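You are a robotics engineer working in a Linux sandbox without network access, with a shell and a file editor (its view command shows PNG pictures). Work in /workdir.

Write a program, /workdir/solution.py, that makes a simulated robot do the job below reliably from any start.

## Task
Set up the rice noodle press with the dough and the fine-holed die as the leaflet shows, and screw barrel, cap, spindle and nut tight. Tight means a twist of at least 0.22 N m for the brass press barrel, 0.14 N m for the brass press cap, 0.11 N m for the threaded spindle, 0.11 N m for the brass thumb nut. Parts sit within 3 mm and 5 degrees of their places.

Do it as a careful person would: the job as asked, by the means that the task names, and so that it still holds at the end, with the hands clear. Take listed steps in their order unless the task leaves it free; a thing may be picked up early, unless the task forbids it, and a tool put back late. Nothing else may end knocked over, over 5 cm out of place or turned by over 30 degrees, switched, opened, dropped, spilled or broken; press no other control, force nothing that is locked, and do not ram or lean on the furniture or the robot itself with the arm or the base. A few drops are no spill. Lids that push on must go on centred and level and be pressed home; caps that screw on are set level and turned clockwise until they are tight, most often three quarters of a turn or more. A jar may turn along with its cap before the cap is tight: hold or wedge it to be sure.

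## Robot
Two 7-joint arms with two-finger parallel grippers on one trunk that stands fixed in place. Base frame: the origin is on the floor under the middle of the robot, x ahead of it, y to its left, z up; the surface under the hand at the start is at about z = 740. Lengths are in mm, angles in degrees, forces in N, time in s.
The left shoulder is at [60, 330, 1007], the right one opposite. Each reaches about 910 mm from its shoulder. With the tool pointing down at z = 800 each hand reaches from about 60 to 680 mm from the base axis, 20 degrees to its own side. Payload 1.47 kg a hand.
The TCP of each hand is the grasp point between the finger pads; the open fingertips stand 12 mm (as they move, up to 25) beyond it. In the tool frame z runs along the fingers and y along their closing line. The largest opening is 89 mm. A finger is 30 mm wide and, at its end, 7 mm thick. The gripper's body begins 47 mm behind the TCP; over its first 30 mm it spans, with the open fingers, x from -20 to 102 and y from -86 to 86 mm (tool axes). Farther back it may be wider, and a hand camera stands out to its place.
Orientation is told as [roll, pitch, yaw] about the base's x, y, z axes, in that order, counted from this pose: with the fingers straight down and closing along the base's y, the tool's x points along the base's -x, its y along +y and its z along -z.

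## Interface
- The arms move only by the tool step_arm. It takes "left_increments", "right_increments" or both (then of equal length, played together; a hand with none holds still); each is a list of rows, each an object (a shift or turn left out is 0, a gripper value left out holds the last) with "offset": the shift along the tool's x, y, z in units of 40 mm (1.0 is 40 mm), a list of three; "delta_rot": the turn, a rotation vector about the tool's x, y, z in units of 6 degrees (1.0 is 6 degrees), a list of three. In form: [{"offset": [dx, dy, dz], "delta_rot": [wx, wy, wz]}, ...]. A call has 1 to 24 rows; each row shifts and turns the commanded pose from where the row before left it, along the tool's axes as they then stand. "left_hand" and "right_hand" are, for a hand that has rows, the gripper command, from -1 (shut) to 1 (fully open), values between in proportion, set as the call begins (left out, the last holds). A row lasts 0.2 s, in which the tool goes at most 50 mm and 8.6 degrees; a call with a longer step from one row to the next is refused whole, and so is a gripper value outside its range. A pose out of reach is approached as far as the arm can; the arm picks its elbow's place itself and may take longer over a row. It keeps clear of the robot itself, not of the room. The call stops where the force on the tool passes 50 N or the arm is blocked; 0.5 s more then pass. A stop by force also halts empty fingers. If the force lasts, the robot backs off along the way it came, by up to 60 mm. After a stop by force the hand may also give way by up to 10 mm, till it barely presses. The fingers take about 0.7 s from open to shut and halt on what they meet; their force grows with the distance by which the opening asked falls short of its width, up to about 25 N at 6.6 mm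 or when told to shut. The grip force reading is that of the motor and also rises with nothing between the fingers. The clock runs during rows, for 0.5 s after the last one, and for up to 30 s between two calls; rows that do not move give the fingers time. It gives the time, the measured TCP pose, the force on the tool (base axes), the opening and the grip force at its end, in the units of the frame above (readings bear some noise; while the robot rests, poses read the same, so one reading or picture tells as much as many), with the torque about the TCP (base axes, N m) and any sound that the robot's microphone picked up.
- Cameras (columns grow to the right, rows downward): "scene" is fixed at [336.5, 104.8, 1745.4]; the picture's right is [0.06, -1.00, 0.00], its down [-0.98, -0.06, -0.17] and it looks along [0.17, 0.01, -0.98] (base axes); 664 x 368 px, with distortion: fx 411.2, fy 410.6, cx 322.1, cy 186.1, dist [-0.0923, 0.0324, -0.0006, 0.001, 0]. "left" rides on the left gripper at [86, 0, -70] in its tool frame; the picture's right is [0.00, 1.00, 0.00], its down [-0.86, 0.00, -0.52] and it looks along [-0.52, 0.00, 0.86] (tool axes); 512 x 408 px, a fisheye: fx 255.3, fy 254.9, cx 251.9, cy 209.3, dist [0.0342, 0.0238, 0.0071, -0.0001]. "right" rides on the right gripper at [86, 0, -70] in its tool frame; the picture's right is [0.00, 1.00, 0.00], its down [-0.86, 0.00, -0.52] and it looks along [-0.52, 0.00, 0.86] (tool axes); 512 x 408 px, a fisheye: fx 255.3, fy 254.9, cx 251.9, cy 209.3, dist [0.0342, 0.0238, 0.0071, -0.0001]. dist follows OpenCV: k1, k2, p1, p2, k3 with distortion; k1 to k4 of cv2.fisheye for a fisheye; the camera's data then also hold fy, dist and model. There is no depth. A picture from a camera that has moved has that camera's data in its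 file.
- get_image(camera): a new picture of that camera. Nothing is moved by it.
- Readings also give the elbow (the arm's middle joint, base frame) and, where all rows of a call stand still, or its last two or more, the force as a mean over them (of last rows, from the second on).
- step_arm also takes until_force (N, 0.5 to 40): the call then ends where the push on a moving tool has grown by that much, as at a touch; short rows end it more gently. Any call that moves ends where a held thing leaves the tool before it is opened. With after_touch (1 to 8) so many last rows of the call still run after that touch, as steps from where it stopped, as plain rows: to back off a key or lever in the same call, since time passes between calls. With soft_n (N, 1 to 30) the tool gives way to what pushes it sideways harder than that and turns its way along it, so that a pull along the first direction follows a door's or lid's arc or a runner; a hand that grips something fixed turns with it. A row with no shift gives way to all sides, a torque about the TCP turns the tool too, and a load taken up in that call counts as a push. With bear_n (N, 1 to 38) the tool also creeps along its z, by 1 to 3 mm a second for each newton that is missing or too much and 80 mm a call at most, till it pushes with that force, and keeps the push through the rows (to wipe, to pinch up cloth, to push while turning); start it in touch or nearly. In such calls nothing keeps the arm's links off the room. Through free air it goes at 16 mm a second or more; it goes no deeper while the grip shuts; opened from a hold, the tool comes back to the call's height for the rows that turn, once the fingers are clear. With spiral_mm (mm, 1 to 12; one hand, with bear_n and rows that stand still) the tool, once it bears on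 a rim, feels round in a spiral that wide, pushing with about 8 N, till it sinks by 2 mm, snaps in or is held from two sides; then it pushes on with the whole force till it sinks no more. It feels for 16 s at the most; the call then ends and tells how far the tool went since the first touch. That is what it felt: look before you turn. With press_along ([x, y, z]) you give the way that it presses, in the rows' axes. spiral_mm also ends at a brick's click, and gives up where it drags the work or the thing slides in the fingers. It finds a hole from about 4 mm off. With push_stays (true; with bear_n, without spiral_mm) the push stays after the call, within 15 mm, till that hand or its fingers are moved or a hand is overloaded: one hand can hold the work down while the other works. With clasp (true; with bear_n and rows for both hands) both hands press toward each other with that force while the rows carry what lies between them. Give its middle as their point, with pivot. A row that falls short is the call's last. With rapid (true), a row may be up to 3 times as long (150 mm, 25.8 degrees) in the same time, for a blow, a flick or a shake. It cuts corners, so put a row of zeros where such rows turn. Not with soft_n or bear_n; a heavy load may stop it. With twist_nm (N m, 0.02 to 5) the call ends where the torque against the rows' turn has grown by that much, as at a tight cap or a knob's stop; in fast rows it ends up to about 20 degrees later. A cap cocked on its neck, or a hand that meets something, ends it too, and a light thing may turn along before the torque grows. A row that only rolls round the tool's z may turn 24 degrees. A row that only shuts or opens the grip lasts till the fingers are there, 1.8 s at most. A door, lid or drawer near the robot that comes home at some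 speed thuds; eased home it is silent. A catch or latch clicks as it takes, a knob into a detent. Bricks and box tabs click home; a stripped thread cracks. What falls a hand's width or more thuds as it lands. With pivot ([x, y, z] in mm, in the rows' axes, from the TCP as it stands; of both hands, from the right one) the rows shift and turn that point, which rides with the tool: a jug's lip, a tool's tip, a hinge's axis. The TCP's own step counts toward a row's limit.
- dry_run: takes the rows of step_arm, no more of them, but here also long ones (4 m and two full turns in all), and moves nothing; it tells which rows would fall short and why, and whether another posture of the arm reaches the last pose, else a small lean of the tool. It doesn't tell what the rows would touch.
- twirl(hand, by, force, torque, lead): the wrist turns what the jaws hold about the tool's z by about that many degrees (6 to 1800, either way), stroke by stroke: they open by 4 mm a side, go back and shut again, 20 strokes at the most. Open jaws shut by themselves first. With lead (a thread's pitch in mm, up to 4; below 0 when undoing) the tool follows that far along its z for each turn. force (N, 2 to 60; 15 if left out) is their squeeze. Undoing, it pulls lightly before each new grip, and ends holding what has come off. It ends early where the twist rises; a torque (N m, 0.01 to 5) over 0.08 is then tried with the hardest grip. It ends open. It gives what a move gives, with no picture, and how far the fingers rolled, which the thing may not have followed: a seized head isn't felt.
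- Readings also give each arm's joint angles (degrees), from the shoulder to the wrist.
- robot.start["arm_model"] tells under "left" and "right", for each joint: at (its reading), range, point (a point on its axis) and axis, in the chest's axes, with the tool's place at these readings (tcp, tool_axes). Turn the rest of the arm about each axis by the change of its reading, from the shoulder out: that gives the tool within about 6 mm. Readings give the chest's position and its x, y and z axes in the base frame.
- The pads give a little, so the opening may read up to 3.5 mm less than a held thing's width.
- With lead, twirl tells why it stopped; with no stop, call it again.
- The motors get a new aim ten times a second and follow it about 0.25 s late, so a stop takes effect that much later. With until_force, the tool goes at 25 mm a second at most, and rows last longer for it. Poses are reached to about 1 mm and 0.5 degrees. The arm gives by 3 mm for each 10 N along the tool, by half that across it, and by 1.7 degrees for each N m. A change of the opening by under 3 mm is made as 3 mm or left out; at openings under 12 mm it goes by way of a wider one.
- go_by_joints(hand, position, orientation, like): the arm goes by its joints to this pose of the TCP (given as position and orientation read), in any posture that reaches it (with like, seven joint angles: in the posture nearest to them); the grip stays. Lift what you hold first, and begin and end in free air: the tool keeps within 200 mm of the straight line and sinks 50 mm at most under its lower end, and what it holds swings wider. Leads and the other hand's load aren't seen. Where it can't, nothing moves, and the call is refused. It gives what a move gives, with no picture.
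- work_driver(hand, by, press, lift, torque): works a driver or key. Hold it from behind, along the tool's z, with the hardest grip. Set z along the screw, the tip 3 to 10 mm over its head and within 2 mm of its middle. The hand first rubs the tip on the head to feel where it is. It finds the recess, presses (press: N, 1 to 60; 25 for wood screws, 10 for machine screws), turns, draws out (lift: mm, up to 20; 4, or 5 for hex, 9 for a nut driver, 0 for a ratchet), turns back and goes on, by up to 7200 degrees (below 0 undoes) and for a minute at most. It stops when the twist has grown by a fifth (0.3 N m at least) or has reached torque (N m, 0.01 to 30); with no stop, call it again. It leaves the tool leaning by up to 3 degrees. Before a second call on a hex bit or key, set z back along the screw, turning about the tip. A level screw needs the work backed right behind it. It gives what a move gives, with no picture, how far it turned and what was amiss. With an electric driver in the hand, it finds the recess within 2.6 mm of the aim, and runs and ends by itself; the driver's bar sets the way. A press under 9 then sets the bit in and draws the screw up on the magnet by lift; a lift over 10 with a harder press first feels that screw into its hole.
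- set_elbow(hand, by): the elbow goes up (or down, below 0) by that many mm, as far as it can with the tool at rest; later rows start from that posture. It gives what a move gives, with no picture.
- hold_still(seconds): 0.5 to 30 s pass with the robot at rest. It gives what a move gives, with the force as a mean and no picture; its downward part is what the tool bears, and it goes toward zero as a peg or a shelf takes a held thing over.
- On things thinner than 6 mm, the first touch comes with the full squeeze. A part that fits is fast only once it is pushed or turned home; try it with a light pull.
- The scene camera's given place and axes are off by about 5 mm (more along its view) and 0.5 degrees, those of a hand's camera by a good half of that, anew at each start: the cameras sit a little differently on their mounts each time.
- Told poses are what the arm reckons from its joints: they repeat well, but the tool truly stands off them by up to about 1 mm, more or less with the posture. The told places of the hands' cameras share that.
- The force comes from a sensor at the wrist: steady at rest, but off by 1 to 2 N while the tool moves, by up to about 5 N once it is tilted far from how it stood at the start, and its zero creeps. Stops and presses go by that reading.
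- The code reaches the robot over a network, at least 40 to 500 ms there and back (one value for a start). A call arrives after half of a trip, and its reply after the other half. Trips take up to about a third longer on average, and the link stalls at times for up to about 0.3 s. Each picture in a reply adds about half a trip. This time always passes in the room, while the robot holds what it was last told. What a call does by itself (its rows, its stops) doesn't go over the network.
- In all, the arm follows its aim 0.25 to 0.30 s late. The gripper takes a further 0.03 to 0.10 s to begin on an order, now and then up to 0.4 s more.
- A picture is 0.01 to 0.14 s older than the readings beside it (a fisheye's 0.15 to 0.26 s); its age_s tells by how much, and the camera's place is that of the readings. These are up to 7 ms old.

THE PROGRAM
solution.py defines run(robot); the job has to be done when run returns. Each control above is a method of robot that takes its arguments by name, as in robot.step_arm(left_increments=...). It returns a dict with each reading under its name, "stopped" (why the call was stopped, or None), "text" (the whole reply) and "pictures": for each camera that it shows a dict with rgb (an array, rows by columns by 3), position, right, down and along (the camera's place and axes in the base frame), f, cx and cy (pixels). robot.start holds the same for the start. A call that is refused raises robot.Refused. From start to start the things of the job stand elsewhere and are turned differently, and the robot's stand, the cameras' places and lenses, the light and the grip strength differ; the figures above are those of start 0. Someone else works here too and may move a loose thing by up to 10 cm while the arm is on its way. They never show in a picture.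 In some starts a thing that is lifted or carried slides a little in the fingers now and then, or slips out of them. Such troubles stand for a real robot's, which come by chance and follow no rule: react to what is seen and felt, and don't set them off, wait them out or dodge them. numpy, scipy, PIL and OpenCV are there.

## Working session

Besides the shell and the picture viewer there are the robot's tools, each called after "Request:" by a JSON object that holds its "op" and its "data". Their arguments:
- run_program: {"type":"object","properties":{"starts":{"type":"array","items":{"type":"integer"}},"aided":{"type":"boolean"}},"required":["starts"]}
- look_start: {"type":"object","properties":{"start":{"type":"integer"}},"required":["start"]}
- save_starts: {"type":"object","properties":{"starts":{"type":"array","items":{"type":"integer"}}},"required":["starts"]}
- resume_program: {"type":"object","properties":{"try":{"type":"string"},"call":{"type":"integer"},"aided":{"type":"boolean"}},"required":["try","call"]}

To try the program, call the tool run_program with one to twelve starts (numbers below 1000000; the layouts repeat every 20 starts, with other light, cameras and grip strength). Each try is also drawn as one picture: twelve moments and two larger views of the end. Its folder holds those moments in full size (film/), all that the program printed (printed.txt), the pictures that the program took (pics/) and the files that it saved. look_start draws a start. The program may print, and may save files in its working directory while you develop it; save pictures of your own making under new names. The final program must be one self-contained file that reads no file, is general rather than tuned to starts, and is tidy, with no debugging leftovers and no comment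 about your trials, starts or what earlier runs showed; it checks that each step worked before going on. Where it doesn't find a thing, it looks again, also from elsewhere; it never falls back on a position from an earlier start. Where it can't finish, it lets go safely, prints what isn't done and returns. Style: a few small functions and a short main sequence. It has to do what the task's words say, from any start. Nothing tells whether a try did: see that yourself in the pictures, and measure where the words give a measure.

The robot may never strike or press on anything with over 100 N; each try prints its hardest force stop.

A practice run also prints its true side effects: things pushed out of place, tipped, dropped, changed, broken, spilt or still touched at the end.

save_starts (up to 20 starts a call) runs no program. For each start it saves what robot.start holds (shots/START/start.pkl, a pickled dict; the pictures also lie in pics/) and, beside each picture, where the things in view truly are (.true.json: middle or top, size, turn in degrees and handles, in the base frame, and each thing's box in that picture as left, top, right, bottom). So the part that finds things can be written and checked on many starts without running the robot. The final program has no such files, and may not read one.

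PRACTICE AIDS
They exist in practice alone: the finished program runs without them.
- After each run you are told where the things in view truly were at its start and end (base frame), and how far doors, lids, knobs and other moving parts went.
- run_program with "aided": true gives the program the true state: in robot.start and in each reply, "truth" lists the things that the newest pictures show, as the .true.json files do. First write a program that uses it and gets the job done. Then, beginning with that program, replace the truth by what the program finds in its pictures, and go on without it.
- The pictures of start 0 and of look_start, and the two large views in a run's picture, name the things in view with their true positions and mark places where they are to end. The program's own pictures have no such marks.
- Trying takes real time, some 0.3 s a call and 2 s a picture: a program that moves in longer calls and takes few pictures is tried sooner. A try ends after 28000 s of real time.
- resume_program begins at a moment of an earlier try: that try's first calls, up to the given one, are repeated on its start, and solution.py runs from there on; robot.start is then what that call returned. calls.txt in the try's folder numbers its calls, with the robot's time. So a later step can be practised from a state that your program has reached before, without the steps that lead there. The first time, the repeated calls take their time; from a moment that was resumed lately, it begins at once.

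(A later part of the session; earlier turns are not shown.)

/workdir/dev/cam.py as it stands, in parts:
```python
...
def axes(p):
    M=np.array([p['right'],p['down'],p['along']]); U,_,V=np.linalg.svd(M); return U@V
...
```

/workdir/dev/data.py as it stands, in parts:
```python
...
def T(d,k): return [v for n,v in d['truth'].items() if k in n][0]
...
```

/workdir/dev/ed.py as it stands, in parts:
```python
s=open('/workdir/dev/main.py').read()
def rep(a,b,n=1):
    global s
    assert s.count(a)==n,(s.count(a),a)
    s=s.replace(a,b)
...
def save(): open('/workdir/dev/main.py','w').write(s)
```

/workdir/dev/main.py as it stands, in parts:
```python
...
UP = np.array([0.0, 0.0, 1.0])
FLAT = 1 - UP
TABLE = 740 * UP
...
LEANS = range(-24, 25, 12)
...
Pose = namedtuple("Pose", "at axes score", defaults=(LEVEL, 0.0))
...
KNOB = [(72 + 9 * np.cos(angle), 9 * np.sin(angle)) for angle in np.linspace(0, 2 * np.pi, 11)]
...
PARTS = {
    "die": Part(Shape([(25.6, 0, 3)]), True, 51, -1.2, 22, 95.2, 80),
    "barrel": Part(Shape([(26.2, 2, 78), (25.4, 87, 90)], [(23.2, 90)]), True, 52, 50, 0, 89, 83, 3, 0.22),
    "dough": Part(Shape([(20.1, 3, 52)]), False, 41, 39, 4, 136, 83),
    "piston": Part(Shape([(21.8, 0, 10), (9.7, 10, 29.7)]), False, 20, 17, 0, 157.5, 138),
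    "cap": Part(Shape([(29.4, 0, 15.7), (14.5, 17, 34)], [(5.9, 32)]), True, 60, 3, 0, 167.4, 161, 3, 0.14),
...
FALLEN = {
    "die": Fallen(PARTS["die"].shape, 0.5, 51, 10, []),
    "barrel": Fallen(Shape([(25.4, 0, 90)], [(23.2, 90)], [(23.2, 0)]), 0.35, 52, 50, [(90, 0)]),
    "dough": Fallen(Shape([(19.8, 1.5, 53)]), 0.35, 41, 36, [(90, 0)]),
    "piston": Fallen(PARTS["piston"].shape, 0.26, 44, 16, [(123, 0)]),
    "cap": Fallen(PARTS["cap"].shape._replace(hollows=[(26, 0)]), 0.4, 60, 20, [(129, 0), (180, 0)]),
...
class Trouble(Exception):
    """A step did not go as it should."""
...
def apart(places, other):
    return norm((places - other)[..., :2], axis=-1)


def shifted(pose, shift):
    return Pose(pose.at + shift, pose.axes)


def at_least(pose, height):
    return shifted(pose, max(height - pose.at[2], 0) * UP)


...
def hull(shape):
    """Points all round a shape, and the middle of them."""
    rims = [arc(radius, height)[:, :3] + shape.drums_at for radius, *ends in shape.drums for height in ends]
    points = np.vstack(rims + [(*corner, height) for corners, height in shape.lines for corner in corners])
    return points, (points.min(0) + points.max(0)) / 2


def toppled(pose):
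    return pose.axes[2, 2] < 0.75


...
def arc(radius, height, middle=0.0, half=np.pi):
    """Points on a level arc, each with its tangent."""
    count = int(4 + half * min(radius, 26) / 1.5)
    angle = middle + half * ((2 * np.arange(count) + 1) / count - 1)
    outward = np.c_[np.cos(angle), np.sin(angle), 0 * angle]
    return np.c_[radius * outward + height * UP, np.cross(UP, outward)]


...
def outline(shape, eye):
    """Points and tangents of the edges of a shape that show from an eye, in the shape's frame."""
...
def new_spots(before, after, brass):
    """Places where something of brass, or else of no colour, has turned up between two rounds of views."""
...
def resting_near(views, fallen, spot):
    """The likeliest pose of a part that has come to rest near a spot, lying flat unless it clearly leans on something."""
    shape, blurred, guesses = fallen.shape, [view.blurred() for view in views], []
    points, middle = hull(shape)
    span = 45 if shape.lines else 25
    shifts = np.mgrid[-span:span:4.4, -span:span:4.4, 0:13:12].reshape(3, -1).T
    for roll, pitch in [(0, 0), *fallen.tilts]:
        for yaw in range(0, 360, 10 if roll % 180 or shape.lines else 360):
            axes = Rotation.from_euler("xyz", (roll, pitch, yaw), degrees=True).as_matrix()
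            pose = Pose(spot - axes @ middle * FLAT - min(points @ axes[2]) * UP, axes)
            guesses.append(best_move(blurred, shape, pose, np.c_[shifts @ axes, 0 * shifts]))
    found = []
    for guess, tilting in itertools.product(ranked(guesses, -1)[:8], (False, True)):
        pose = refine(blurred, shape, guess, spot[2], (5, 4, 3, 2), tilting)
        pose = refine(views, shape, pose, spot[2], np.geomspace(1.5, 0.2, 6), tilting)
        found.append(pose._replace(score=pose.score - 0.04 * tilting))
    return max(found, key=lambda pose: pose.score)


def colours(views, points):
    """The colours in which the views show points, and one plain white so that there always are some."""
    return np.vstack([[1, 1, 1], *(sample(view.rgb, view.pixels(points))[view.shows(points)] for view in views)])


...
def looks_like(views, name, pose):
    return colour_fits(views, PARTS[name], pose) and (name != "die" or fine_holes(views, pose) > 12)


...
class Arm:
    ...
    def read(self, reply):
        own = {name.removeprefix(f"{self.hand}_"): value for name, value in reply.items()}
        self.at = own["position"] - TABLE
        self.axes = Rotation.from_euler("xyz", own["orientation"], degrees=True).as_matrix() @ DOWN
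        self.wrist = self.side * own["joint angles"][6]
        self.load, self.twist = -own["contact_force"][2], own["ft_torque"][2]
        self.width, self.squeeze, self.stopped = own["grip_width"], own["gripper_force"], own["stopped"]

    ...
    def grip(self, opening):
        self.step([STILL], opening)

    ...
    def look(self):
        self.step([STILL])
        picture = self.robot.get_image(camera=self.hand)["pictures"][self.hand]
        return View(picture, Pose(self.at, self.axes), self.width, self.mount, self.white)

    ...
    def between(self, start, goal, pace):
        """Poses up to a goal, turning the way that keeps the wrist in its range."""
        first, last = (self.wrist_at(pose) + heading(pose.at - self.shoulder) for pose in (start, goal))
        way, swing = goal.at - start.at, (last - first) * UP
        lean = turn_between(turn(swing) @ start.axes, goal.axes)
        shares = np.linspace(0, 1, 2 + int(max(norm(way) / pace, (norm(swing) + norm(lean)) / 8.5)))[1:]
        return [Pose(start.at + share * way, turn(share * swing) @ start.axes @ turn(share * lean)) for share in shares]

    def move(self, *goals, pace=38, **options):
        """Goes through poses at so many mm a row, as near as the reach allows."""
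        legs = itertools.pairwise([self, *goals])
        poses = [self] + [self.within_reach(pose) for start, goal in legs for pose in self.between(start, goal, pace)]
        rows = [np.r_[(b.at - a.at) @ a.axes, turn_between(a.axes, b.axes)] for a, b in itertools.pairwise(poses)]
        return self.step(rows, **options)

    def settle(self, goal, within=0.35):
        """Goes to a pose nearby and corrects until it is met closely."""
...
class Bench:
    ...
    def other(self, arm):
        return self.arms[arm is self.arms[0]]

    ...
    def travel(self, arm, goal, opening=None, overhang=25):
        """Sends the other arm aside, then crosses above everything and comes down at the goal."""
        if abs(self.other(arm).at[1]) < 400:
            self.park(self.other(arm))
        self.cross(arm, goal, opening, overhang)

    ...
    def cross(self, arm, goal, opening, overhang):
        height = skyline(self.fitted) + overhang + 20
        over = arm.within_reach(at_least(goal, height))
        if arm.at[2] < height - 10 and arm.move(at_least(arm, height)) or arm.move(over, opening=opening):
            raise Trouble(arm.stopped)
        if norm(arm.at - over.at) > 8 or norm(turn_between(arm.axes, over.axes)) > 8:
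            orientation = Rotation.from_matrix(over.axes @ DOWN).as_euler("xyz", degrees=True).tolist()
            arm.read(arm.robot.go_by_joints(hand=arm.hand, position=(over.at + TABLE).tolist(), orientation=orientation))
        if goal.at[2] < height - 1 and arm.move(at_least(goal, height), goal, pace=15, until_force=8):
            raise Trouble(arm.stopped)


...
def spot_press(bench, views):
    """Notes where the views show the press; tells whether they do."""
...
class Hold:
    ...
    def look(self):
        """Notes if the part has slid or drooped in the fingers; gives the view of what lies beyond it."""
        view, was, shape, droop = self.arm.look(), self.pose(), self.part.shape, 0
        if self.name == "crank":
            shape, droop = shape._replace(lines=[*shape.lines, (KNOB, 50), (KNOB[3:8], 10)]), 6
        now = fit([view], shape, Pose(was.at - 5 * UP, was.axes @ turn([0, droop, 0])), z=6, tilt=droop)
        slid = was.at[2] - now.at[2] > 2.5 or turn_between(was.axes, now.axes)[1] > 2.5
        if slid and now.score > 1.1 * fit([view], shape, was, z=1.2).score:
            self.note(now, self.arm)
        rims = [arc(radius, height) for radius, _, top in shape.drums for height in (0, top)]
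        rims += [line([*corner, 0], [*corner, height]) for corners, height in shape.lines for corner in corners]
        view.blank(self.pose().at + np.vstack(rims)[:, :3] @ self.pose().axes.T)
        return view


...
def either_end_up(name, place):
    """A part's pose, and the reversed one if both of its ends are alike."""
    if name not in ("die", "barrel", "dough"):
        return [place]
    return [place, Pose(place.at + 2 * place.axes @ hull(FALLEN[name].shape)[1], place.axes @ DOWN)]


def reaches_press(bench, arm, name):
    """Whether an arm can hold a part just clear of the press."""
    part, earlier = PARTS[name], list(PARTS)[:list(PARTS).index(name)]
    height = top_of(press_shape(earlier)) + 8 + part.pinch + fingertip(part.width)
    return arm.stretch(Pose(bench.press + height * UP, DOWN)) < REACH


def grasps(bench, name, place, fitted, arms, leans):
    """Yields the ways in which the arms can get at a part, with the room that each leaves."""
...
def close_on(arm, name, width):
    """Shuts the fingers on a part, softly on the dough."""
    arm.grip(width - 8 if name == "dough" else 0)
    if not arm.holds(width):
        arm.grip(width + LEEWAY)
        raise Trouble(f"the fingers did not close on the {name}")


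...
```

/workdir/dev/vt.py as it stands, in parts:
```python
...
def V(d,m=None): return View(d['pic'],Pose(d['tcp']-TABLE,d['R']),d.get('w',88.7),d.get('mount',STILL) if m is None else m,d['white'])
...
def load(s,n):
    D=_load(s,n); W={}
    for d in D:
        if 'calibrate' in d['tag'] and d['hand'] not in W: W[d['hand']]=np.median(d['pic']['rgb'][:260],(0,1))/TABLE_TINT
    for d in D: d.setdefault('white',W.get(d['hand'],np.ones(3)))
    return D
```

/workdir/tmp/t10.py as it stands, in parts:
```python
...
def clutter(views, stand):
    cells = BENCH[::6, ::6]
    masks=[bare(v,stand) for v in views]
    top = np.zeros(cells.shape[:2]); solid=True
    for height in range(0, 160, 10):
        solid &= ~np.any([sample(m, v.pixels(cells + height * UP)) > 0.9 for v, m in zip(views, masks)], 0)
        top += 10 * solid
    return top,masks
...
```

```bash
cd /workdir; sed -n 800,1170p dev/main.py
```

```text
    tips = Pose(place.at + part.pinch * place.axes[:, 2], axes)
    return shifted(at_least(tips, 1 + 15 * abs(axes[2, 0])), -fingertip(part.width) * axes[:, 2])


def straddling(fallen, place, yaw, lean):
    """The tool's pose that grips a toppled part across its axis, camera away from its top; None at a wrong yaw."""
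    axis = place.axes[:, 2]
    axes = turn((heading(axis) + yaw) * UP) @ turn([0, lean, 0]) @ DOWN
    x, y, z = axis @ axes
    if x > 0.1 or abs(y) > 0.1 or z < -0.26:
        return None
    across = axes[:, 2] - z * axis
    middle = fallen.shape.drums_at + (fallen.pinch - 15 * norm(across)) * UP
    tips = Pose(place.at + place.axes @ middle + 10 * across, axes)
    return shifted(at_least(tips, 2 + 15 * abs(axes[2, 0])), -fingertip(fallen.width) * axes[:, 2])


def either_end_up(name, place):
    """A part's pose, and the reversed one if both of its ends are alike."""
    if name not in ("die", "barrel", "dough"):
        return [place]
    return [place, Pose(place.at + 2 * place.axes @ hull(FALLEN[name].shape)[1], place.axes @ DOWN)]


def reaches_press(bench, arm, name):
    """Whether an arm can hold a part just clear of the press."""
    part, earlier = PARTS[name], list(PARTS)[:list(PARTS).index(name)]
    height = top_of(press_shape(earlier)) + 8 + part.pinch + fingertip(part.width)
    return arm.stretch(Pose(bench.press + height * UP, DOWN)) < REACH


def grasps(bench, name, place, fitted, arms, leans):
    """Yields the ways in which the arms can get at a part, with the room that each leaves."""
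    part, gripping = (FALLEN[name], straddling) if toppled(place) else (PARTS[name], pinching)
    posts, distance = bench.posts(name, fitted), apart(bench.clutter[:, :3], place.at)
    clutter = bench.clutter[(distance > part.width / 2 + 25) & (distance < 170)]
    for arm, yaw, lean in itertools.product(arms, range(0, 360, 180 if part.shape.lines else 15), leans):
        tool = gripping(part, place, yaw, lean)
        if not tool or arm.stretch(shifted(tool, 40 * UP)) > REACH:
            continue
        if abs(arm.wrist_at(tool)) > WRIST_RANGE + 20 * toppled(place):
            continue
        way_in = [arm.within_reach(at_least(tool, height)) for height in np.linspace(0, skyline(fitted) + 45, 7)]
        balls = [arm.balls(pose, part.width + LEEWAY) for pose in way_in]
        room = np.min([gaps(some, posts) for some in balls], 0)
        crowding = np.sum(np.maximum(30 - room, 0) ** 2) + np.sum(np.clip(12 - gaps(balls[0], clutter), 0, 25) ** 2)
        effort = 10 * abs(lean) + 0.2 * arm.stretch(tool) + (arm.wrist_at(tool) / 60) ** 4
        yield Grasp(crowding + effort + 2e4 * abs(tool.axes[2, 1]), room.min(), arm, tool, lean, place)


def straight_grasp(bench, name, place, fitted):
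    """The best roomy grasp from straight above by an arm that also reaches the press, if there is one."""
    arms = [arm for arm in bench.arms if reaches_press(bench, arm, name)]
    return cheapest(grasp for grasp in grasps(bench, name, place, fitted, arms, [0]) if grasp.room > 4)


def cheapest(choices):
    return min(choices, key=lambda grasp: grasp.cost, default=None)


def hover(bench, name):
    """Brings an open hand just above a loose part, following it if it has been moved."""
    part, views = PARTS[name], []
    for _ in range(5):
        place = bench.places[name]
        grasp = straight_grasp(bench, name, place, bench.fitted)
        grasp = grasp or cheapest(grasps(bench, name, place, bench.fitted, bench.arms, LEANS))
        if not grasp:
            raise Trouble(f"the {name} is out of reach")
        bench.travel(grasp.arm, shifted(grasp.tool, (top_of(part.shape) - part.pinch + 15) * UP), part.width + LEEWAY)
        views = views[-1:] + [grasp.arm.look()]
        if not spot_part(bench, views, name):
            break
        seen = bench.places[name]
        if norm(seen.at - place.at) < 6 and norm(turn_between(place.axes, seen.axes)) < 10:
            tool = Pose(grasp.tool.at + seen.at - place.at, seen.axes @ place.axes.T @ grasp.tool.axes)
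            return grasp._replace(tool=tool, place=seen)
    raise Trouble(f"the {name} is not where it seemed to be")


def close_on(arm, name, width):
    """Shuts the fingers on a part, softly on the dough."""
    arm.grip(width - 8 if name == "dough" else 0)
    if not arm.holds(width):
        arm.grip(width + LEEWAY)
        raise Trouble(f"the fingers did not close on the {name}")


def pick_upright(bench, name):
    """Grips a standing part and tells how it sits in the hand."""
    part, grasp = PARTS[name], hover(bench, name)
    arm, tool = grasp.arm, grasp.tool
    del bench.places[name]
    arm.settle(at_least(tool, arm.at[2]), 0.8)
    if arm.move(tool, pace=5, until_force=6) and arm.at[2] > tool.at[2] + 2:
        raise Trouble(f"the fingers met something beside the {name}")
    place = fit([arm.look()], part.shape, grasp.place, 3, 3)
    if place.score < 0.8 * CONVINCING:
        raise Trouble(f"the {name} is not between the fingers")
    arm.settle(shifted(tool, place.at - grasp.place.at), 0.5)
    close_on(arm, name, part.width)
    return Hold(name, grasp._replace(place=place))


def pick_toppled(bench, name):
    """Grips a toppled part across its axis, if possible leaving free an arm that reaches the press."""
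    fallen, places = FALLEN[name], filter(toppled, either_end_up(name, bench.places.pop(name)))
    choices = [grasp for place in places for grasp in grasps(bench, name, place, bench.fitted, bench.arms, LEANS)]
    if not choices:
        raise Trouble(f"the fallen {name} is out of reach")
    grasp = min(choices, key=lambda grasp: grasp.cost - 1000 * reaches_press(bench, bench.other(grasp.arm), name))
    arm, above = grasp.arm, shifted(grasp.tool, (fallen.width / 2 + 30) * UP)
    bench.travel(arm, above, fallen.width + LEEWAY)
    arm.settle(above, 0.8)
    if arm.move(grasp.tool, pace=4, until_force=5):
        arm.move(shifted(arm, 3 * UP))
    close_on(arm, name, fallen.width)
    return grasp._replace(tool=Pose(arm.at, grasp.tool.axes))


def present(bench, grasp):
    """Holds a toppled part high between the arms, its top toward the other hand; gives its pose there."""
    giver, side = grasp.arm, grasp.arm.side
    offset, axes = (grasp.place.at - grasp.tool.at) @ grasp.tool.axes, grasp.tool.axes.T @ grasp.place.axes
    lean = np.degrees(np.arccos(np.clip(-axes[2, 2], -1, 1))) / 2
    meeting = Pose(np.array([380, 0, skyline(bench.fitted) + lean + 20]),
                   turn([-lean * side, 0, 0]) @ turn(-90 * side * UP) @ DOWN)
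    bench.travel(giver, meeting, overhang=40)
    giver.settle(meeting, 1)
    return Pose(giver.at + giver.axes @ offset, giver.axes @ axes)


def hand_over(bench, name, grasp):
    """Passes a toppled part to the other hand, which takes it from its top with the fingers crosswise."""
    giver, taker, place = grasp.arm, bench.other(grasp.arm), present(bench, grasp)
    part = PARTS[name]._replace(pinch=10) if name == "nut" else PARTS[name]
    tools = [pinching(part, place, yaw, 0) for yaw in range(0, 360, 180 if part.shape.lines else 3)]
    tool = min(tools, key=lambda tool: 1000 * abs(tool.axes[:, 1] @ giver.axes[:, 1]) + abs(taker.wrist_at(tool)))
    try:
        bench.cross(taker, shifted(tool, 130 * place.axes[:, 2]), part.width + LEEWAY, 25)
        taker.settle(shifted(tool, 60 * place.axes[:, 2]), 0.8)
        taker.move(tool, pace=4, until_force=8)
        taker.settle(tool, 0.5)
        close_on(taker, name, part.width)
    except Trouble:
        taker.move(shifted(taker, 100 * place.axes[:, 2]))
        bench.travel(giver, shifted(grasp.tool, 2 * UP), overhang=40)
        raise
    finally:
        giver.grip(FALLEN[name].width + LEEWAY)
    hold = Hold(name, grasp._replace(arm=taker, tool=tool, lean=0, place=place))
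    giver.move(shifted(giver, -100 * giver.axes[:, 2]))
    bench.travel(taker, taker.pointing_down(taker.at, 0), overhang=hold.offset[2] + 5)
    hold.origin = hold.upright_at(grasp.tool.at * FLAT, 0)
    return hold


def pick(bench, name):
    """Gets a loose part into a hand, however it lies, and tells how it sits there."""
    if name not in bench.places:
        find_part(bench, name)
    if toppled(bench.places[name]):
        hold = hand_over(bench, name, pick_toppled(bench, name))
        if hold.part.rest:
            return hold
        move_to_free_spot(bench, hold, bench.fitted)
    return pick_upright(bench, name)


def put_down(bench, hold, tool):
    """Sets a held part down gently where the tool's pose puts it, or else where the hand was stopped."""
    arm = hold.arm
    try:
        bench.travel(arm, shifted(tool, 40 * UP), overhang=hold.offset[2] + 5)
        arm.settle(shifted(tool, 35 * UP), 0.7)
    finally:
        arm.lower(hold.height() + 3, pace=3)
        place = hold.pose()
        bench.places[hold.name] = Pose(place.at, turn(heading(place.axes[:, 0]) * UP))
        arm.grip(hold.part.width + LEEWAY)


def move_to_free_spot(bench, hold, fitted):
    """Puts a held part on bare table where it can be gripped straight once these parts are fitted."""
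    name, cells = hold.name, GRID[::16, ::16].reshape(-1, 3)
    room = gaps(np.c_[cells, cells[:, 2]], np.vstack([bench.clutter, bench.posts(name, bench.fitted)]))
    axes = turn(heading(hold.pose().axes[:, 0]) * UP)
    for cell in cells[np.argsort(0.1 * apart(cells, hold.origin.at) - np.minimum(room, 70))][:80]:
        place = Pose(cell - axes @ hull(FALLEN[name].shape)[1] * FLAT, axes)
        grasp = cheapest(grasps(bench, name, place, bench.fitted, [hold.arm], [hold.lean]))
        if grasp and grasp.room > 10 and straight_grasp(bench, name, shifted(place, 20 * UP), fitted):
            return put_down(bench, hold, grasp.tool)
    put_down(bench, hold, hold.origin)
    raise Trouble(f"there is no free spot for the {name}")


def make_handy(bench, name, fitted):
    """Moves a part that could not be gripped straight once these parts are fitted."""
    if name in bench.places and not PARTS[name].rest and not straight_grasp(bench, name, bench.places[name], fitted):
        move_to_free_spot(bench, pick(bench, name), fitted)


# ---------------------------------------------------------------- fitting parts

def starting_wrist(bench, hold):
    """Wound back for a thread; for the crank, so that its knob ends out of the way to the nut."""
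    if hold.name == "crank" and "nut" in bench.places:
        toward_nut = bench.places["nut"].at - bench.press
        return min(range(-40, WRIST_RANGE - 10, 10),
                   key=lambda wrist: toward_nut @ hold.upright_at(bench.press, wrist - 50).axes @ hold.axes[:, 0])
    return WRIST_RANGE - 15 if hold.part.turns or hold.name == "crank" else np.clip(hold.arm.wrist, -120, 120)


def line_up(bench, hold):
    """Holds a part just above the press, on its axis."""
    wrist, top = starting_wrist(bench, hold), top_of(press_shape(bench.fitted))
    for aside in (70, -70, 70, -70) if hold.name == "crank" else (0, 0, 70, -70, 0):
        tool, expected = hold.upright_at(bench.press + (top + 25) * UP, wrist), bench.press
        bench.travel(hold.arm, shifted(tool, aside * tool.axes[:, 1]), overhang=hold.offset[2] + 5)
        if spot_press(bench, [hold.look()]) and apart(bench.press, expected) < 4:
            hold.arm.move(hold.upright_at(bench.press + (top + 15) * UP, wrist))
            return hold.arm.settle(hold.upright_at(bench.press + (top + 5) * UP, wrist))
    raise Trouble("the press is not where it seemed to be")


def set_in(hold):
    """Lowers a part to its entry, feeling for the opening if it lands on the rim."""
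    arm, entry = hold.arm, hold.part.entry
    hangs = hold.name in ("dough", "piston")
    for feel in (False, False, True, True):
        if feel and hold.name != "dough":
            arm.step([STILL] * 3, bear_n=4, spiral_mm=3)
        if not arm.lower(max(hold.height() - entry, 0) + (0 if hangs else 4)) and not hangs:
            raise Trouble(f"the {hold.name} met nothing")
        if hold.height() < entry + (8 if hold.name == "spindle" else 2):
            return
        hold.look()
    arm.move(shifted(arm, 4 * UP))
    if arm.load < 8:
        raise Trouble(f"the {hold.name} does not go in")
    arm.move(shifted(arm, -4 * UP))  # The press hangs on it, so its thread has caught.


def slip_on_square(hold):
    """Turns the crank on the spindle with a slight wiggle until it drops over the square."""
    arm, down = hold.arm, -hold.axes[:, 2]
    start, pressing = Pose(arm.at, arm.axes), {"pivot": hold.offset.tolist(), "press_along": down.tolist()}
    for wiggle in (0.7, 1.1, 0.9, 1.6):
        circling = np.diff(wiggle * np.exp(2j * np.pi * np.arange(10) / 4.5))
        shifts = [hold.axes @ [way.real, way.imag, 0] for way in circling]
        arm.step([np.r_[wiggle * hold.axes[:, 0], 0, 0, 0]])
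        for _ in range(8):
            arm.step([np.r_[shift, 1.5 * down] for shift in shifts], bear_n=4, twist_nm=0.08, **pressing)
            if arm.stopped or hold.height() < hold.part.entry - 3:
                arm.step([np.r_[shift / 2, 0, 0, 0] for shift in shifts], bear_n=6, **pressing)
            if hold.height() < hold.part.seat + 3.5:
                return
        arm.move(Pose(start.at + 4 * UP, arm.axes), shifted(start, 4 * UP))
        arm.settle(shifted(start, 3 * UP))
        arm.lower(12)
    raise Trouble("the crank does not go over the square")


def twist_up(arm, twist, slack):
    """Turns on in small steps until a twist is felt; gives the highest that was."""
    felt = [0]
    while felt[-1] < twist and len(felt) < 15 and arm.wrist > -WRIST_RANGE - 15:
        arm.roll(3)
        felt.append(arm.twist - slack)
    return max(felt)


def screw(bench, hold):
    """Screws a part home stroke by stroke: briskly at first, slowly toward the seat."""
    arm, part = hold.arm, PARTS[hold.name]
    whole, turned, slack = 360 * part.turns, 0, arm.twist
    for _ in range(2 * part.turns + 5):
        stroke, brisk = arm.wrist + WRIST_RANGE, whole - 70 - turned
        if brisk > 10:
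            turned += arm.roll(min(stroke, brisk), bear_n=4, twist_nm=1.3 * part.twist)
        else:
            turned += arm.roll(stroke, 6, twist_nm=0.6 * part.twist)
        if arm.stopped and twist_up(arm, 1.6 * part.twist, slack) > 1.3 * part.twist:
            return
        arm.grip(part.width + 8)
        arm.roll(arm.wrist - WRIST_RANGE)
        height = np.interp(turned, [0, whole], [part.entry, part.seat]) + part.pinch + fingertip(part.width)
        arm.settle(arm.pointing_down(bench.press + height * UP, arm.wrist), 0.5)
        slack = arm.twist
        close_on(arm, hold.name, part.width)
    raise Trouble(f"the {hold.name} does not get tight")


def is_seated(bench, arm, name, axes=LEVEL):
    """Looks whether a part sits in its place; one that lies deep in the press is looked at from right above."""
    part, deep = PARTS[name], name in ("die", "dough")
    shape = Shape(part.shape.drums[-1:]) if name == "piston" else part.shape
    for wrist in (np.clip(arm.wrist, -120, 120), 60, -60):
        tool = arm.pointing_down(bench.press + (skyline([*bench.fitted, name]) + 45) * UP, wrist)
        arm.move(at_least(arm, tool.at[2]))
        bench.travel(arm, shifted(tool, -70 * deep * tool.axes[:, 0]), WIDEST)
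        views = [arm.look()]
        if spot_press(bench, views):
            seat = Pose(bench.press + part.seat * UP, axes)
            seen = fit(views, shape, shifted(seat, 4 * UP), z=7, tilt=10 * (name == "crank"))
            near = seen.score > 0.8 * CONVINCING and norm(seen.at - seat.at) < (7 if name == "crank" else 3)
            if looks_like(views, name, seat) if deep else near:
                bench.places[name] = seat
                return True
    return False


def bring_to_press(bench, hold):
    """Takes a held part to its entry; if that fails, puts it back."""
    if hold.lean or not reaches_press(bench, hold.arm, hold.name):
        move_to_free_spot(bench, hold, bench.fitted)
        raise Trouble(f"the {hold.name} needs another grip")
    try:
        if norm(hold.pose().at - bench.press - hold.part.entry * UP) > 3:
            line_up(bench, hold)
            set_in(hold)
        if hold.name == "crank":
            slip_on_square(hold)
    except Trouble:
        if hold.firm():
            put_down(bench, hold, hold.origin)
        raise


def install(bench, name):
    """Fetches a part, fits it to the press and checks that it sits there."""
    may_have_fallen_in = name not in bench.places and name in ("die", "dough", "piston")
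    if may_have_fallen_in and is_seated(bench, bench.nearest_arm(bench.press), name):
        return
    hold = pick(bench, name)
    bring_to_press(bench, hold)
    try:
        if hold.part.turns:
            screw(bench, hold)
    finally:
        hold.arm.grip(hold.part.width + 7)
    if not is_seated(bench, hold.arm, name, hold.pose().axes):
        raise Trouble(f"the {name} does not sit in its place")


def persist(step, bench, *arguments):
    """Does a step; if it runs into trouble, looks where the press stands and begins anew, a few times."""
    for tries_left in reversed(range(5)):
        try:
            return step(bench, *arguments)
        except Trouble:
            if not tries_left:
                raise
            find_press(bench)


def run(robot):
    bench, order = Bench(robot), list(PARTS)
    try:
        survey(bench)
        for index, name in enumerate(order):
            persist(make_handy, bench, name, order[:index])
        for name in order:
            persist(install, bench, name)
            bench.fitted.append(name)
    except (Trouble, robot.Refused) as trouble:
        print(f"Not fitted: {', '.join(order[len(bench.fitted):])} ({trouble}).")
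    for arm in bench.arms:
        with suppress(Trouble, robot.Refused):
            bench.park(arm)
```

```bash
cd /workdir; cat dev/wrap.py dev/drop.py dev/build.sh dev/ed.py dev/lg.sh dev/vt.py tmp/x1.py tmp/w2.py; cp dev/main.py dev/main_015.py
```

```text
# ---- development logging
import pickle, sys, time, traceback
np.set_printoptions(precision=1, suppress=True, linewidth=250)
_run = run
def _stack():
    f, names, part = sys._getframe(2), [], ''
    while f and f.f_code.co_name != 'run':
        n = f.f_code.co_name
        if n not in ('persist', '<genexpr>', 'step', 'call', '_look', 'cross', 'install'): names.append(n)
        if n in ('install', 'make_handy'): part = f.f_locals['name']
        f = f.f_back
    return part + ':' + '>'.join(names[::-1])
class _Spy:
    def __init__(s, robot):
        s.r, s.start, s.Refused = robot, robot.start, robot.Refused
        s.log = open('log.txt', 'w'); s.truth = {}; s.D = []; s.n = 0; s.note(robot.start); s.t = 0
    def note(s, rep):
        t = rep.get('truth')
        if t:
            for x in (t.get('things', t) if isinstance(t, dict) else t): s.truth[x['name']] = x
    def __getattr__(s, name):
        def call(**kw):
            rep = getattr(s.r, name)(**kw); s.n += 1; s.note(rep)
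            if name != 'get_image':
                h = kw.get('hand') or ('left' if 'left_increments' in kw else 'right'); s.t = rep['time']
                extra = [l for l in rep['text'].split('\n') if not l.startswith(('left_', 'right_', 'chest', 'time', 'left joints', 'right joints', 'taken'))]
                print(s.n, s.t, _stack(), h[0], rep[h + '_position'], rep[h + '_orientation'], 'F', rep[h + '_contact_force'], 'T', rep[h + '_ft_torque'], 'w', rep[h + '_grip_width'], rep[h + '_gripper_force'],
                      'j', [round(j) for j in rep[h + '_joint angles']][::2], *['!! ' + e[:170] for e in extra], file=s.log, flush=True)
            return rep
        return call
def run(robot):
    spy = _Spy(robot); look = Arm.look; benches = []
    init = Bench.__init__
    def _init(self, r): benches.append(self); init(self, r)
    Bench.__init__ = _init
    def _look(self):
        v = look(self); tag = _stack(); k = {'die': 'fine'}.get(tag.split(':')[0], tag.split(':')[0]); b = benches[0]
        spy.D.append(dict(tag=tag, n=spy.n, hand=self.hand, pic={**v.picture, 'rgb': cv2.imencode('.png', v.picture['rgb'])[1]}, tcp=self.at + TABLE, R=self.axes, w=self.width, mount=self.mount, white=self.white, truth=dict(spy.truth),
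                          press=b.press, fitted=list(b.fitted), loose={k: tuple(p) for k, p in b.places.items()}))
        out = []
        for n, t in spy.truth.items():
            if k and k in n: out += ['TRUE', t['centre'], 'bottom', t['foot_top_z'][0] - 740, 'tilt', t['tilt'], 'yaw', t['yaw'], 'rel', (np.array(t['centre']) - TABLE - self.at) @ self.axes]
            if 'press stand' in n:
                a = np.radians(t['yaw'] + 90); out += ['ring', np.array(t['centre'][:2]) - 4.5 * np.array([np.cos(a), np.sin(a)]), t['yaw'], 'known', b.press]
        print(spy.n, 'LOOK', len(spy.D) - 1, tag, *out, file=spy.log, flush=True)
        return v
    Arm.look = _look
    note = Hold.note
    def _note(self, pose, tool):
        old = getattr(self, 'offset', None), getattr(self, 'axes', None); note(self, pose, tool)
        if old[0] is not None: print('SLID', spy.n, spy.t, _stack(), self.offset - old[0], turn_between(old[1], self.axes))
    Hold.note = _note
    def _trouble(self, text):
        Exception.__init__(self, text); print('TROUBLE', spy.n, spy.t, _stack(), text[:90]); print('TROUBLE', _stack(), text, file=spy.log, flush=True)
    Trouble.__init__ = _trouble
    try:
        _run(spy)
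    finally:
        pickle.dump(spy.D, open('data.pkl', 'wb')); pickle.dump(benches[0].clutter, open('clutter.pkl', 'wb')); print('calls', spy.n, 'time', spy.t, 'cpu', round(time.process_time()))


def _drop(bench, robot, rng, name, hold, lean=5):
    arm = hold.arm; top = shifted(arm, rng.uniform(45, 130) * UP); arm.move(top)
    way = rng.normal(size=3) * FLAT
    if lean > 20: way = arm.axes[:, 1] * -1
    arm.move(Pose(top.at, turn(way / norm(way) * lean) @ top.axes))
    arm.move(shifted(arm, 37 * UP), opening=hold.part.width + 3); arm.step([STILL] * 5)


def run(robot):
    bench = Bench(robot); rng = np.random.default_rng(int(robot.start['pictures']['left']['rgb'].sum()))
    survey(bench)
    def true(name):
        t = [v for n, v in robot.truth.items() if {'die': 'fine'}.get(name, name) in n][0]; return np.array(t['centre']) - TABLE, t['tilt']
    P = np.array([[625, 530, 588, 538, 511, 570, 609, 573, 555, 548, 638, 504, 572, 544, 628, 606, 500, 602, 566, 626], [89, 16, 23, 37, 39, -63, 28, 18, 30, 30, -25, 84, 11, -81, 29, -24, 21, -8, 84, -25]]).T
    layout = apart(P, true('press stand')[0][:2]).argmin()
    for name in [('barrel', 'cap'), ('crank', 'dough'), ('spindle', 'piston'), ('nut', 'die')][layout % 4]:
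        try:
            _drop(bench, robot, rng, name, pick(bench, name), 8 if name in ('dough', 'die', 'spindle') else 19 if name == 'barrel' else 50)
            find_part(bench, name); p = bench.places[name]; mid = hull(FALLEN[name].shape)[1]; c, t = true(name)
            print(name, 'at', c, t, 'seen', round(p.score, 2), p.at + p.axes @ mid - c, round(np.degrees(np.arccos(p.axes[2, 2].clip(-1, 1)))))
            hold = pick(bench, name); hold.arm.move(shifted(hold.arm, 30 * UP)); hold.arm.look(); p = hold.pose(); c, t = true(name)
            print(name, 'HELD', robot.t, (p.at + p.axes @ mid - c) @ hold.arm.axes, t)
            move_to_free_spot(bench, hold, [])
        except Trouble:
            pass
#!/bin/bash
# build.sh [extra files]: debug build with pictures at the handover
cd /workdir/dev; (sed 's/^        close_on(taker, name, part.width)$/        taker.look(); giver.look(); close_on(taker, name, part.width)/; s/^    close_on(arm, name, fallen.width)$/    arm.look(); close_on(arm, name, fallen.width)/' main.py; cat "$@" wrap.py) > ../solution.py
s=open('/workdir/dev/main.py').read()
def rep(a,b,n=1):
    global s
    assert s.count(a)==n,(s.count(a),a)
    s=s.replace(a,b)
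def between(a,b,new):
    global s
    i=s.index(a); j=s.index(b,i); s=s[:i]+new+s[j:]
def save(): open('/workdir/dev/main.py','w').write(s)
#!/bin/bash
# lg.sh run start pattern
grep -E "$3" /workdir/runs/$(printf %03d $1)_start$2/log.txt | sed -E 's/stopped in row ([0-9]+) \((left|right) hand\): /r\1 /; s/the force on the tool changed.*/touch/; s/; the commanded.*//; s/, /,/g; s/ j \[.*,(-?[0-9]+)\]/ j7 \1/; s/ +/ /g' | cut -c1-${4:-200}
import sys; sys.path.insert(0,'/workdir/dev')
from data import *
from data import run as _load
from main import *
import pickle,time
np.set_printoptions(precision=2,suppress=True,linewidth=200)
def V(d,m=None): return View(d['pic'],Pose(d['tcp']-TABLE,d['R']),d.get('w',88.7),d.get('mount',STILL) if m is None else m,d['white'])
def draw(v,items,sc=3,half=90,c=None):
    im=v.picture['rgb'].copy(); im[v.seen==0]=im[v.seen==0]*.7+np.array([0,0,70])
    if c is None: c=v.pixels(items[0].mean(0)[None])[0]
    x0,y0=int(c.real)-half,int(c.imag)-half
    M=np.array([[sc,0,-x0*sc],[0,sc,-y0*sc]],float); o=cv2.warpAffine(im,M,(int(2*half*sc),)*2,flags=cv2.INTER_CUBIC)
    for P,col in zip(items,[(0,255,255),(255,0,255),(0,255,0)]*5):
        for p in v.pixels(P): cv2.circle(o,(int(round((p.real-x0)*sc)),int(round((p.imag-y0)*sc))),1,col,-1)
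    return o
def pts(v,sh,p): return p.at+outline(sh,(v.eye-p.at)@p.axes)[:,:3]@p.axes.T
KEY=dict(die='fine')
def true_pose(d,k):
    t=T(d,KEY.get(k,k)); p=np.r_[t['centre'][:2],t['foot_top_z'][0]-740.]; A=LEVEL
    if k=='crank': A=turn(t['yaw']*UP); p-=34.5*A[:,0]
    return Pose(p,A)
class FakeRobot:
    def __init__(s,k): s.start=pickle.load(open(f'/workdir/shots/{k%20}/start.pkl','rb'))

def load(s,n):
    D=_load(s,n); W={}
    for d in D:
        if 'calibrate' in d['tag'] and d['hand'] not in W: W[d['hand']]=np.median(d['pic']['rgb'][:260],(0,1))/TABLE_TINT
    for d in D: d.setdefault('white',W.get(d['hand'],np.ones(3)))
    return D
import sys; sys.path.insert(0,'/workdir/dev')
from vt import *
import re
ims=[];L=[]
for a in sys.argv[2:]:
    s,pat,*sl=a.split(',')
    D=[d for d in load(int(s),sys.argv[1]) if re.search(pat,d['tag'])]
    for d in ([D[int(i)] for i in sl] if sl else D): ims.append(d['pic']['rgb']); L.append(f"{s} {d['n']} {d['tag'][-28:]}")
sheet(ims,4,labels=L,rot=False,sc=.9)
import sys; sys.path.insert(0,'/workdir/dev')
from vt import *
from multiprocessing import Pool
F=pickle.load(open('/workdir/tmp/fallen.pkl','rb'))
def ref(n,p):
    p=Pose(*p); return shifted(p,-72*p.axes[:,0]) if n=='crank' else p
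def err(n,p,q):
    m=hull(FALLEN[n].shape)[1]; c=p.axes[:,2]@q.axes[:,2]
    if n in('barrel','dough','die'): c=abs(c)
    return norm(p.at+p.axes@m-q.at-q.axes@m), np.degrees(np.arccos(np.clip(c,-1,1))) if n!='crank' else norm(turn_between(p.axes,q.axes))
def job(s):
    D=load(s,14); out=[]; rng=np.random.default_rng(s)
    for s_,n,t,p in F:
        if s_!=s or n not in sys.argv[1:]: continue
        vs=[V(d) for d in D if d['tag']==n+':close']; t0=time.time()
        r=resting_near(vs,FALLEN[n],(np.array(t['centre'])+rng.uniform(-12,12,3))*FLAT)
        out.append((n,f"{s}:t{t['tilt']} %.2f e%.0f/%.0f"%(r.score,*err(n,ref(n,p),r))+('' if looks_like(vs,n,r) else ' COLOUR')))
    return out
if __name__=='__main__':
    R=sum(Pool(2).map(job,starts(14)),[])
    for n in sys.argv[1:]: print(n,' | '.join(x for k,x in R if k==n))
```

```bash
cd /workdir; for s in 1 5; do dev/lg.sh 15 $s 'close_on|hand_over l|hand_over r' 230 | grep -v LOOK | tail -8; done; grep -h "dough:.*close_on\|dough:pick>grip" runs/013_*/log.txt | sed -E 's/.* w ([0-9.]+) ([0-9.]+) .*/\1 \2/' | tr '\n' ';'; cat runs/015_start2/printed.txt | head; cat dev/data.py
```

```text
67 97.6 :pick>pick_upright>close_on>grip r [446.8,-158.5,766.4] [0.1,0.0,-91.1] F [-0.1,-0.2,-0.1] T [0.01,-0.03,-0.02] w 24.1 27.1 j7 -58
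110 218.1 :pick>pick_toppled>close_on>grip r [487.6,-168.1,769.0] [0.4,-12.0,2.7] F [0.1,-0.5,0.1] T [0.1,0.01,0.01] w 19.6 27.1 j7 -144
126 247.3 :pick>hand_over>close_on>grip l [451.1,7.0,935.7] [51.3,1.4,178.7] F [-0.1,0.2,0.2] T [0.26,-0.06,0.06] w 24.1 26.9 j7 -30
148 294.9 :pick>pick_upright>close_on>grip r [432.9,-143.3,767.6] [-0.1,-0.1,-151.8] F [0.0,-0.9,0.4] T [0.08,0.03,0.01] w 24.1 26.4 j7 4
175 338.2 :pick>pick_upright>close_on>grip l [474.5,166.0,807.1] [-0.2,0.1,149.8] F [0.2,0.2,0.4] T [-0.05,0.02,0.01] w 34.6 4.5 j7 -11
215 414.4 :pick>pick_toppled>close_on>grip l [418.4,268.5,775.1] [0.1,-0.1,-59.2] F [0.0,0.3,1.0] T [-0.06,-0.01,0.01] w 34.6 4.1 j7 133
228 434.8 :pick>hand_over>close_on>grip r [379.9,-40.0,964.4] [-45.2,0.1,179.9] F [-0.8,-1.0,0.4] T [0.1,-0.02,-0.09] w 36.0 7.4 j7 -19
73 101.9 :pick>pick_upright>close_on>grip r [379.5,-290.6,767.7] [-0.3,0.3,40.4] F [-0.1,0.2,0.1] T [0.01,0.0,0.0] w 24.0 28.1 j7 143
127 261.8 :pick>pick_toppled>close_on>grip r [495.0,-193.1,769.6] [0.0,-12.0,130.9] F [0.0,0.4,0.1] T [-0.07,0.05,0.01] w 19.6 27.4 j7 77
142 283.7 :pick>hand_over>close_on>grip l [451.5,6.5,935.2] [51.2,1.6,178.6] F [0.4,0.6,-0.3] T [0.22,-0.01,-0.04] w 24.0 28.1 j7 -29
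168 334.4 :pick>pick_upright>close_on>grip l [452.8,-147.8,765.9] [0.0,0.0,30.3] F [0.0,0.0,0.3] T [-0.04,0.03,0.02] w 24.4 28.1 j7 -116
188 368.1 :pick>pick_upright>close_on>grip l [468.6,84.4,807.3] [-0.1,-0.3,180.0] F [0.1,0.0,1.1] T [-0.01,0.0,0.02] w 34.8 3.4 j7 2
231 466.5 :pick>pick_toppled>close_on>grip l [513.6,117.3,773.3] [0.2,-24.0,27.9] F [0.0,-0.1,1.0] T [-0.02,-0.02,0.01] w 34.3 3.8 j7 -113
244 490.0 :pick>hand_over>close_on>grip r [379.5,-49.6,973.8] [-57.3,0.3,179.3] F [0.8,-0.2,0.2] T [0.03,0.08,0.14] w 36.3 9.1 j7 -33
36.4 2.6;36.0 3.4;34.4 10.8;35.3 3.0;36.4 2.4;36.0 3.6;36.0 2.2;34.0 4.9;58.8 0.0;34.0 5.4;58.8 0.1;36.0 2.7;35.6 2.7;36.3 2.7;36.0 2.7;TROUBLE 259 531.5 :find_part the spindle is nowhere to be seen
piston at [ 663. -153.   15.] 0 seen 0.53 [ 0.1 -0.   0.2] 0
piston HELD 638.9 [-0.4  0.3 -0.1] 0
calls 322 time 660.7 cpu 133
import pickle,glob,numpy as np,cv2
S11=[1,2,3,5,7,8,12,13,15,17]
def run(s,n=11):
    D=pickle.load(open(f'/workdir/runs/{int(n):03d}_start{s}/data.pkl','rb'))
    for d in D:
        if d['pic']['rgb'].ndim<3: d['pic']['rgb']=cv2.imdecode(d['pic']['rgb'],1)
    return D
def starts(n): return sorted(int(p.split('start')[-1].split('/')[0]) for p in glob.glob(f'/workdir/runs/{int(n):03d}_start*/data.pkl'))
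def T(d,k): return [v for n,v in d['truth'].items() if k in n][0]
def ring(d):
    t=T(d,'press stand'); a=np.radians(t['yaw']+90)
    return np.array(t['centre'][:2])-4.5*np.array([np.cos(a),np.sin(a)])
def sheet(ims,cols,out='/workdir/tmp/a.png',labels=None,sc=1,rot=True):
    o=[]
    for i,im in enumerate(ims):
        im=np.ascontiguousarray(im[::-1,::-1] if rot else im)
        if im.dtype!=np.uint8: im=np.clip(im*255.,0,255).astype(np.uint8)
        if im.ndim==2: im=np.dstack([im]*3)
        im=cv2.resize(im,None,fx=sc,fy=sc,interpolation=cv2.INTER_CUBIC if sc>=1 else cv2.INTER_AREA)
        if labels: cv2.putText(im,str(labels[i]),(3,14),0,.5,(0,255,255),1)
        o.append(im)
    H=max(i.shape[0] for i in o);W=max(i.shape[1] for i in o)
    o=[cv2.copyMakeBorder(i,0,H-i.shape[0],0,W-i.shape[1],0) for i in o]
    while len(o)%cols: o.append(o[0]*0)
    cv2.imwrite(out,np.vstack([np.hstack(o[j:j+cols]) for j in range(0,len(o),cols)])[:,:,::-1])
```

```bash
cd /workdir/dev; cat > /tmp/e.py <<'EOF'
import sys; sys.path.insert(0,'/workdir/dev')
from ed import *
rep('''    """Shuts the fingers on a part, softly on the dough."""
    arm.grip(width - 8 if name == "dough" else 0)
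''','''    """Shuts the fingers on a part; on the dough little by little, only until they feel it."""
    for opening in width - np.array([1.8, 4.9, 8]) if name == "dough" else [0]:
        arm.grip(opening)
        if arm.squeeze > 2.8:
            break
''')
between('def pick_toppled','def present','''def feel_down(grasp, fallen, height):
    """Lowers the fingers round a toppled part, at other spots along it if they meet something."""
    arm, back = grasp.arm, (10 - fallen.pinch) / 3 * grasp.place.axes[:, 2] * FLAT
    for share, aside in ((0, 0), (1, 0), (0, 3), (0, -3), (1.5, 3), (1.5, -3)):
        tool = shifted(grasp.tool, share * back + aside * grasp.tool.axes[:, 1])
        arm.settle(at_least(tool, height), 0.8)
        if not arm.move(tool, pace=4, until_force=5):
            return
        if arm.at[2] < tool.at[2] + 4:
            return arm.move(shifted(arm, 2.5 * UP))
        arm.move(at_least(arm, height))
    raise Trouble("the fingers find no room beside a fallen part")


def pick_toppled(bench, name):
    """Grips a toppled part across its axis, if possible leaving free an arm that reaches the press."""
    fallen, places = FALLEN[name], filter(toppled, either_end_up(name, bench.places.pop(name)))
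    choices = [grasp for place in places for grasp in grasps(bench, name, place, bench.fitted, bench.arms, LEANS)]
    if not choices:
        raise Trouble(f"the fallen {name} is out of reach")
    grasp = min(choices, key=lambda grasp: grasp.cost - 1000 * reaches_press(bench, bench.other(grasp.arm), name))
    arm, above = grasp.arm, shifted(grasp.tool, (fallen.width / 2 + 35) * UP)
    bench.travel(arm, above, fallen.width + 10)
    feel_down(grasp, fallen, above.at[2])
    close_on(arm, name, fallen.width)
    return grasp._replace(tool=Pose(arm.at, grasp.tool.axes))


''')
rep('''    return Pose(giver.at + giver.axes @ offset, giver.axes @ axes)''','''    return Pose(giver.at + giver.axes @ (offset * [1, 0, 1]), giver.axes @ axes)''')
rep('''bench.clutter[(distance > part.width / 2 + 25) & (distance < 170)]''','''bench.clutter[((distance > part.width / 2 + 25) | toppled(place)) & (distance < 170)]''')
rep('''(KNOB[3:8], 10)]), 6''','''(KNOB[3:8], 10)]), 12''')
rep('''    """The likeliest pose of a part that has come to rest near a spot, lying flat unless it clearly leans on something."""''','''    """The likeliest pose of a part at rest near a spot: flat, unless it clearly leans on something."""''')
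rep('''            arm.read(arm.robot.go_by_joints(hand=arm.hand, position=(over.at + TABLE).tolist(), orientation=orientation))''','''            position = (over.at + TABLE).tolist()
            arm.read(arm.robot.go_by_joints(hand=arm.hand, position=position, orientation=orientation))''')
rep('''        if spot_press(bench, [hold.look()]) and apart(bench.press, expected) < 4:
''','''        view = hold.look()
        if hold.axes[2, 2] > -0.96:
            raise Trouble(f"the {hold.name} hangs askew in the fingers")
        if spot_press(bench, [view]) and apart(bench.press, expected) < 4:
''')
save()
EOF
python /tmp/e.py; awk 'length>120' main.py
cat > /workdir/tmp/y1.py <<'EOF'
import sys; sys.path.insert(0,'/workdir/dev')
from vt import *
import main
D=load(2,15)
C=[d for d in D if 'look_closely' in d['tag']]
t=T(C[0],'spindle'); c=np.array(t['centre'])-TABLE; print(t)
for i in range(0,len(C),3):
    print(i,C[i]['n'],C[i+1]['tcp']-TABLE, apart(C[i+1]['tcp'],c))
W=[V(d) for d in D if 'survey>look_round' in d['tag']]
F=[V(d) for d in D if 'fresh_views' in d['tag']]
for i in range(0,12,4): print([ (s[:2],round(apart(s,c))) for s in new_spots(W,F[i:i+4],False)])
EOF
cd /workdir; python tmp/y1.py
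```

```text
{'name': 'threaded spindle', 'centre': [359.0, -59.0, 779.0], 'size': [24.0, 24.0, 97.0], 'yaw': -169.0, 'tilt': 95, 'foot_top_z': [760.0, 799.0]}
0 91 [359.5 -59.1 191.7] 0.5099019513592787
3 104 [609.6  19.5 326.4] 262.60733043843237
6 114 [755.4 279.3 189.4] 521.1332363225358
9 124 [755.5 289.2 192. ] 527.6888192865185
12 149 [732.2 145.8 190.5] 425.70092788247484
15 160 [763.3 340.5 163.8] 568.3825648275991
18 175 [565.1  50.9 302.2] 233.57058890194205
21 186 [ 773.7 -362.4  105.8] 513.836209311878
24 215 [ 752.5 -227.6  182.7] 428.09836486489877
27 229 [712.8 -89.5 194.3] 355.1122216990004
30 239 [ 665.4 -108.   135.9] 310.2933450784918
33 252 [359.7 -59.4 187.4] 0.8062257748298444
36 293 [ 662.2 -152.2  120.2] 317.2010088256342
[(array([360. , -62.5]), 4), (array([838.5, 201.5]), 546), (array([868.5, 210.5]), 576), (array([ 829.5, -178. ]), 485), (array([868.5, 311. ]), 630), (array([813. , 294.5]), 575), (array([816. , -65.5]), 457), (array([775.5, -56.5]), 417)]
[(array([868.5, 215. ]), 579), (array([ 868.5, -361. ]), 592), (array([ 841.5, -335.5]), 556), (array([868.5,  78.5]), 528), (array([868.5, -68.5]), 510), (array([850.5, 338. ]), 632), (array([742.5, -95.5]), 385), (array([483., 326.]), 404)]
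[(array([ 868.5, -190. ]), 526), (array([804., 305.]), 575), (array([738. , -89.5]), 380), (array([343.5, -62.5]), 16), (array([510. , 300.5]), 390), (array([ 631.5, -127. ]), 281), (array([643.5,   3.5]), 291), (array([457.5, 198.5]), 276)]
```

```bash
cd /workdir; cat > tmp/y1.py <<'EOF'
import sys; sys.path.insert(0,'/workdir/dev')
from vt import *
import main
D=load(2,15)
C=[d for d in D if 'look_closely' in d['tag']]
t=T(C[0],'spindle'); c=np.array(t['centre'])-TABLE
f=FALLEN['spindle']
for i in (0,33):
    vs=[V(d) for d in C[i:i+3]]
    for fl in (0,12):
        p=resting_near(vs,f,c*FLAT+fl*UP); print(fl,round(p.score,2),p.at+p.axes@hull(f.shape)[1]-c,looks_like(vs,'spindle',p))
        for inside in (outline(PARTS['spindle'].shape, 1e5 * UP)[:, :3] * [0.8, 0.8, 1], np.vstack([arc(.7*r,(a+b)/2)[:,:3] for r,a,b in f.shape.drums])):
            r,g,b=colours(vs,p.at+inside@p.axes.T).T+.05; print('   ',np.median(1-b/g),np.median(1-g/r))
EOF
python tmp/y1.py
```

```text
0 0.17 [  0.8   10.73 -21.86] False
    0.13532190488019735 0.027246643640625012
    0.1381215525560645 0.03524923701242988
12 0.3 [-0.6   0.46 -2.98] False
    0.19024348948940717 0.04742878301516551
    0.01983189071412894 0.0015180562072847348
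0 0.14 [  4.5   13.25 -26.06] False
    0.1985968812154999 0.07034760510451599
    0.18065514975954533 0.03143175993905001
12 0.33 [ 0.26 -0.64  0.96] False
    0.14465014976977764 0.04183118112015305
    0.015399350459479266 0.0
```

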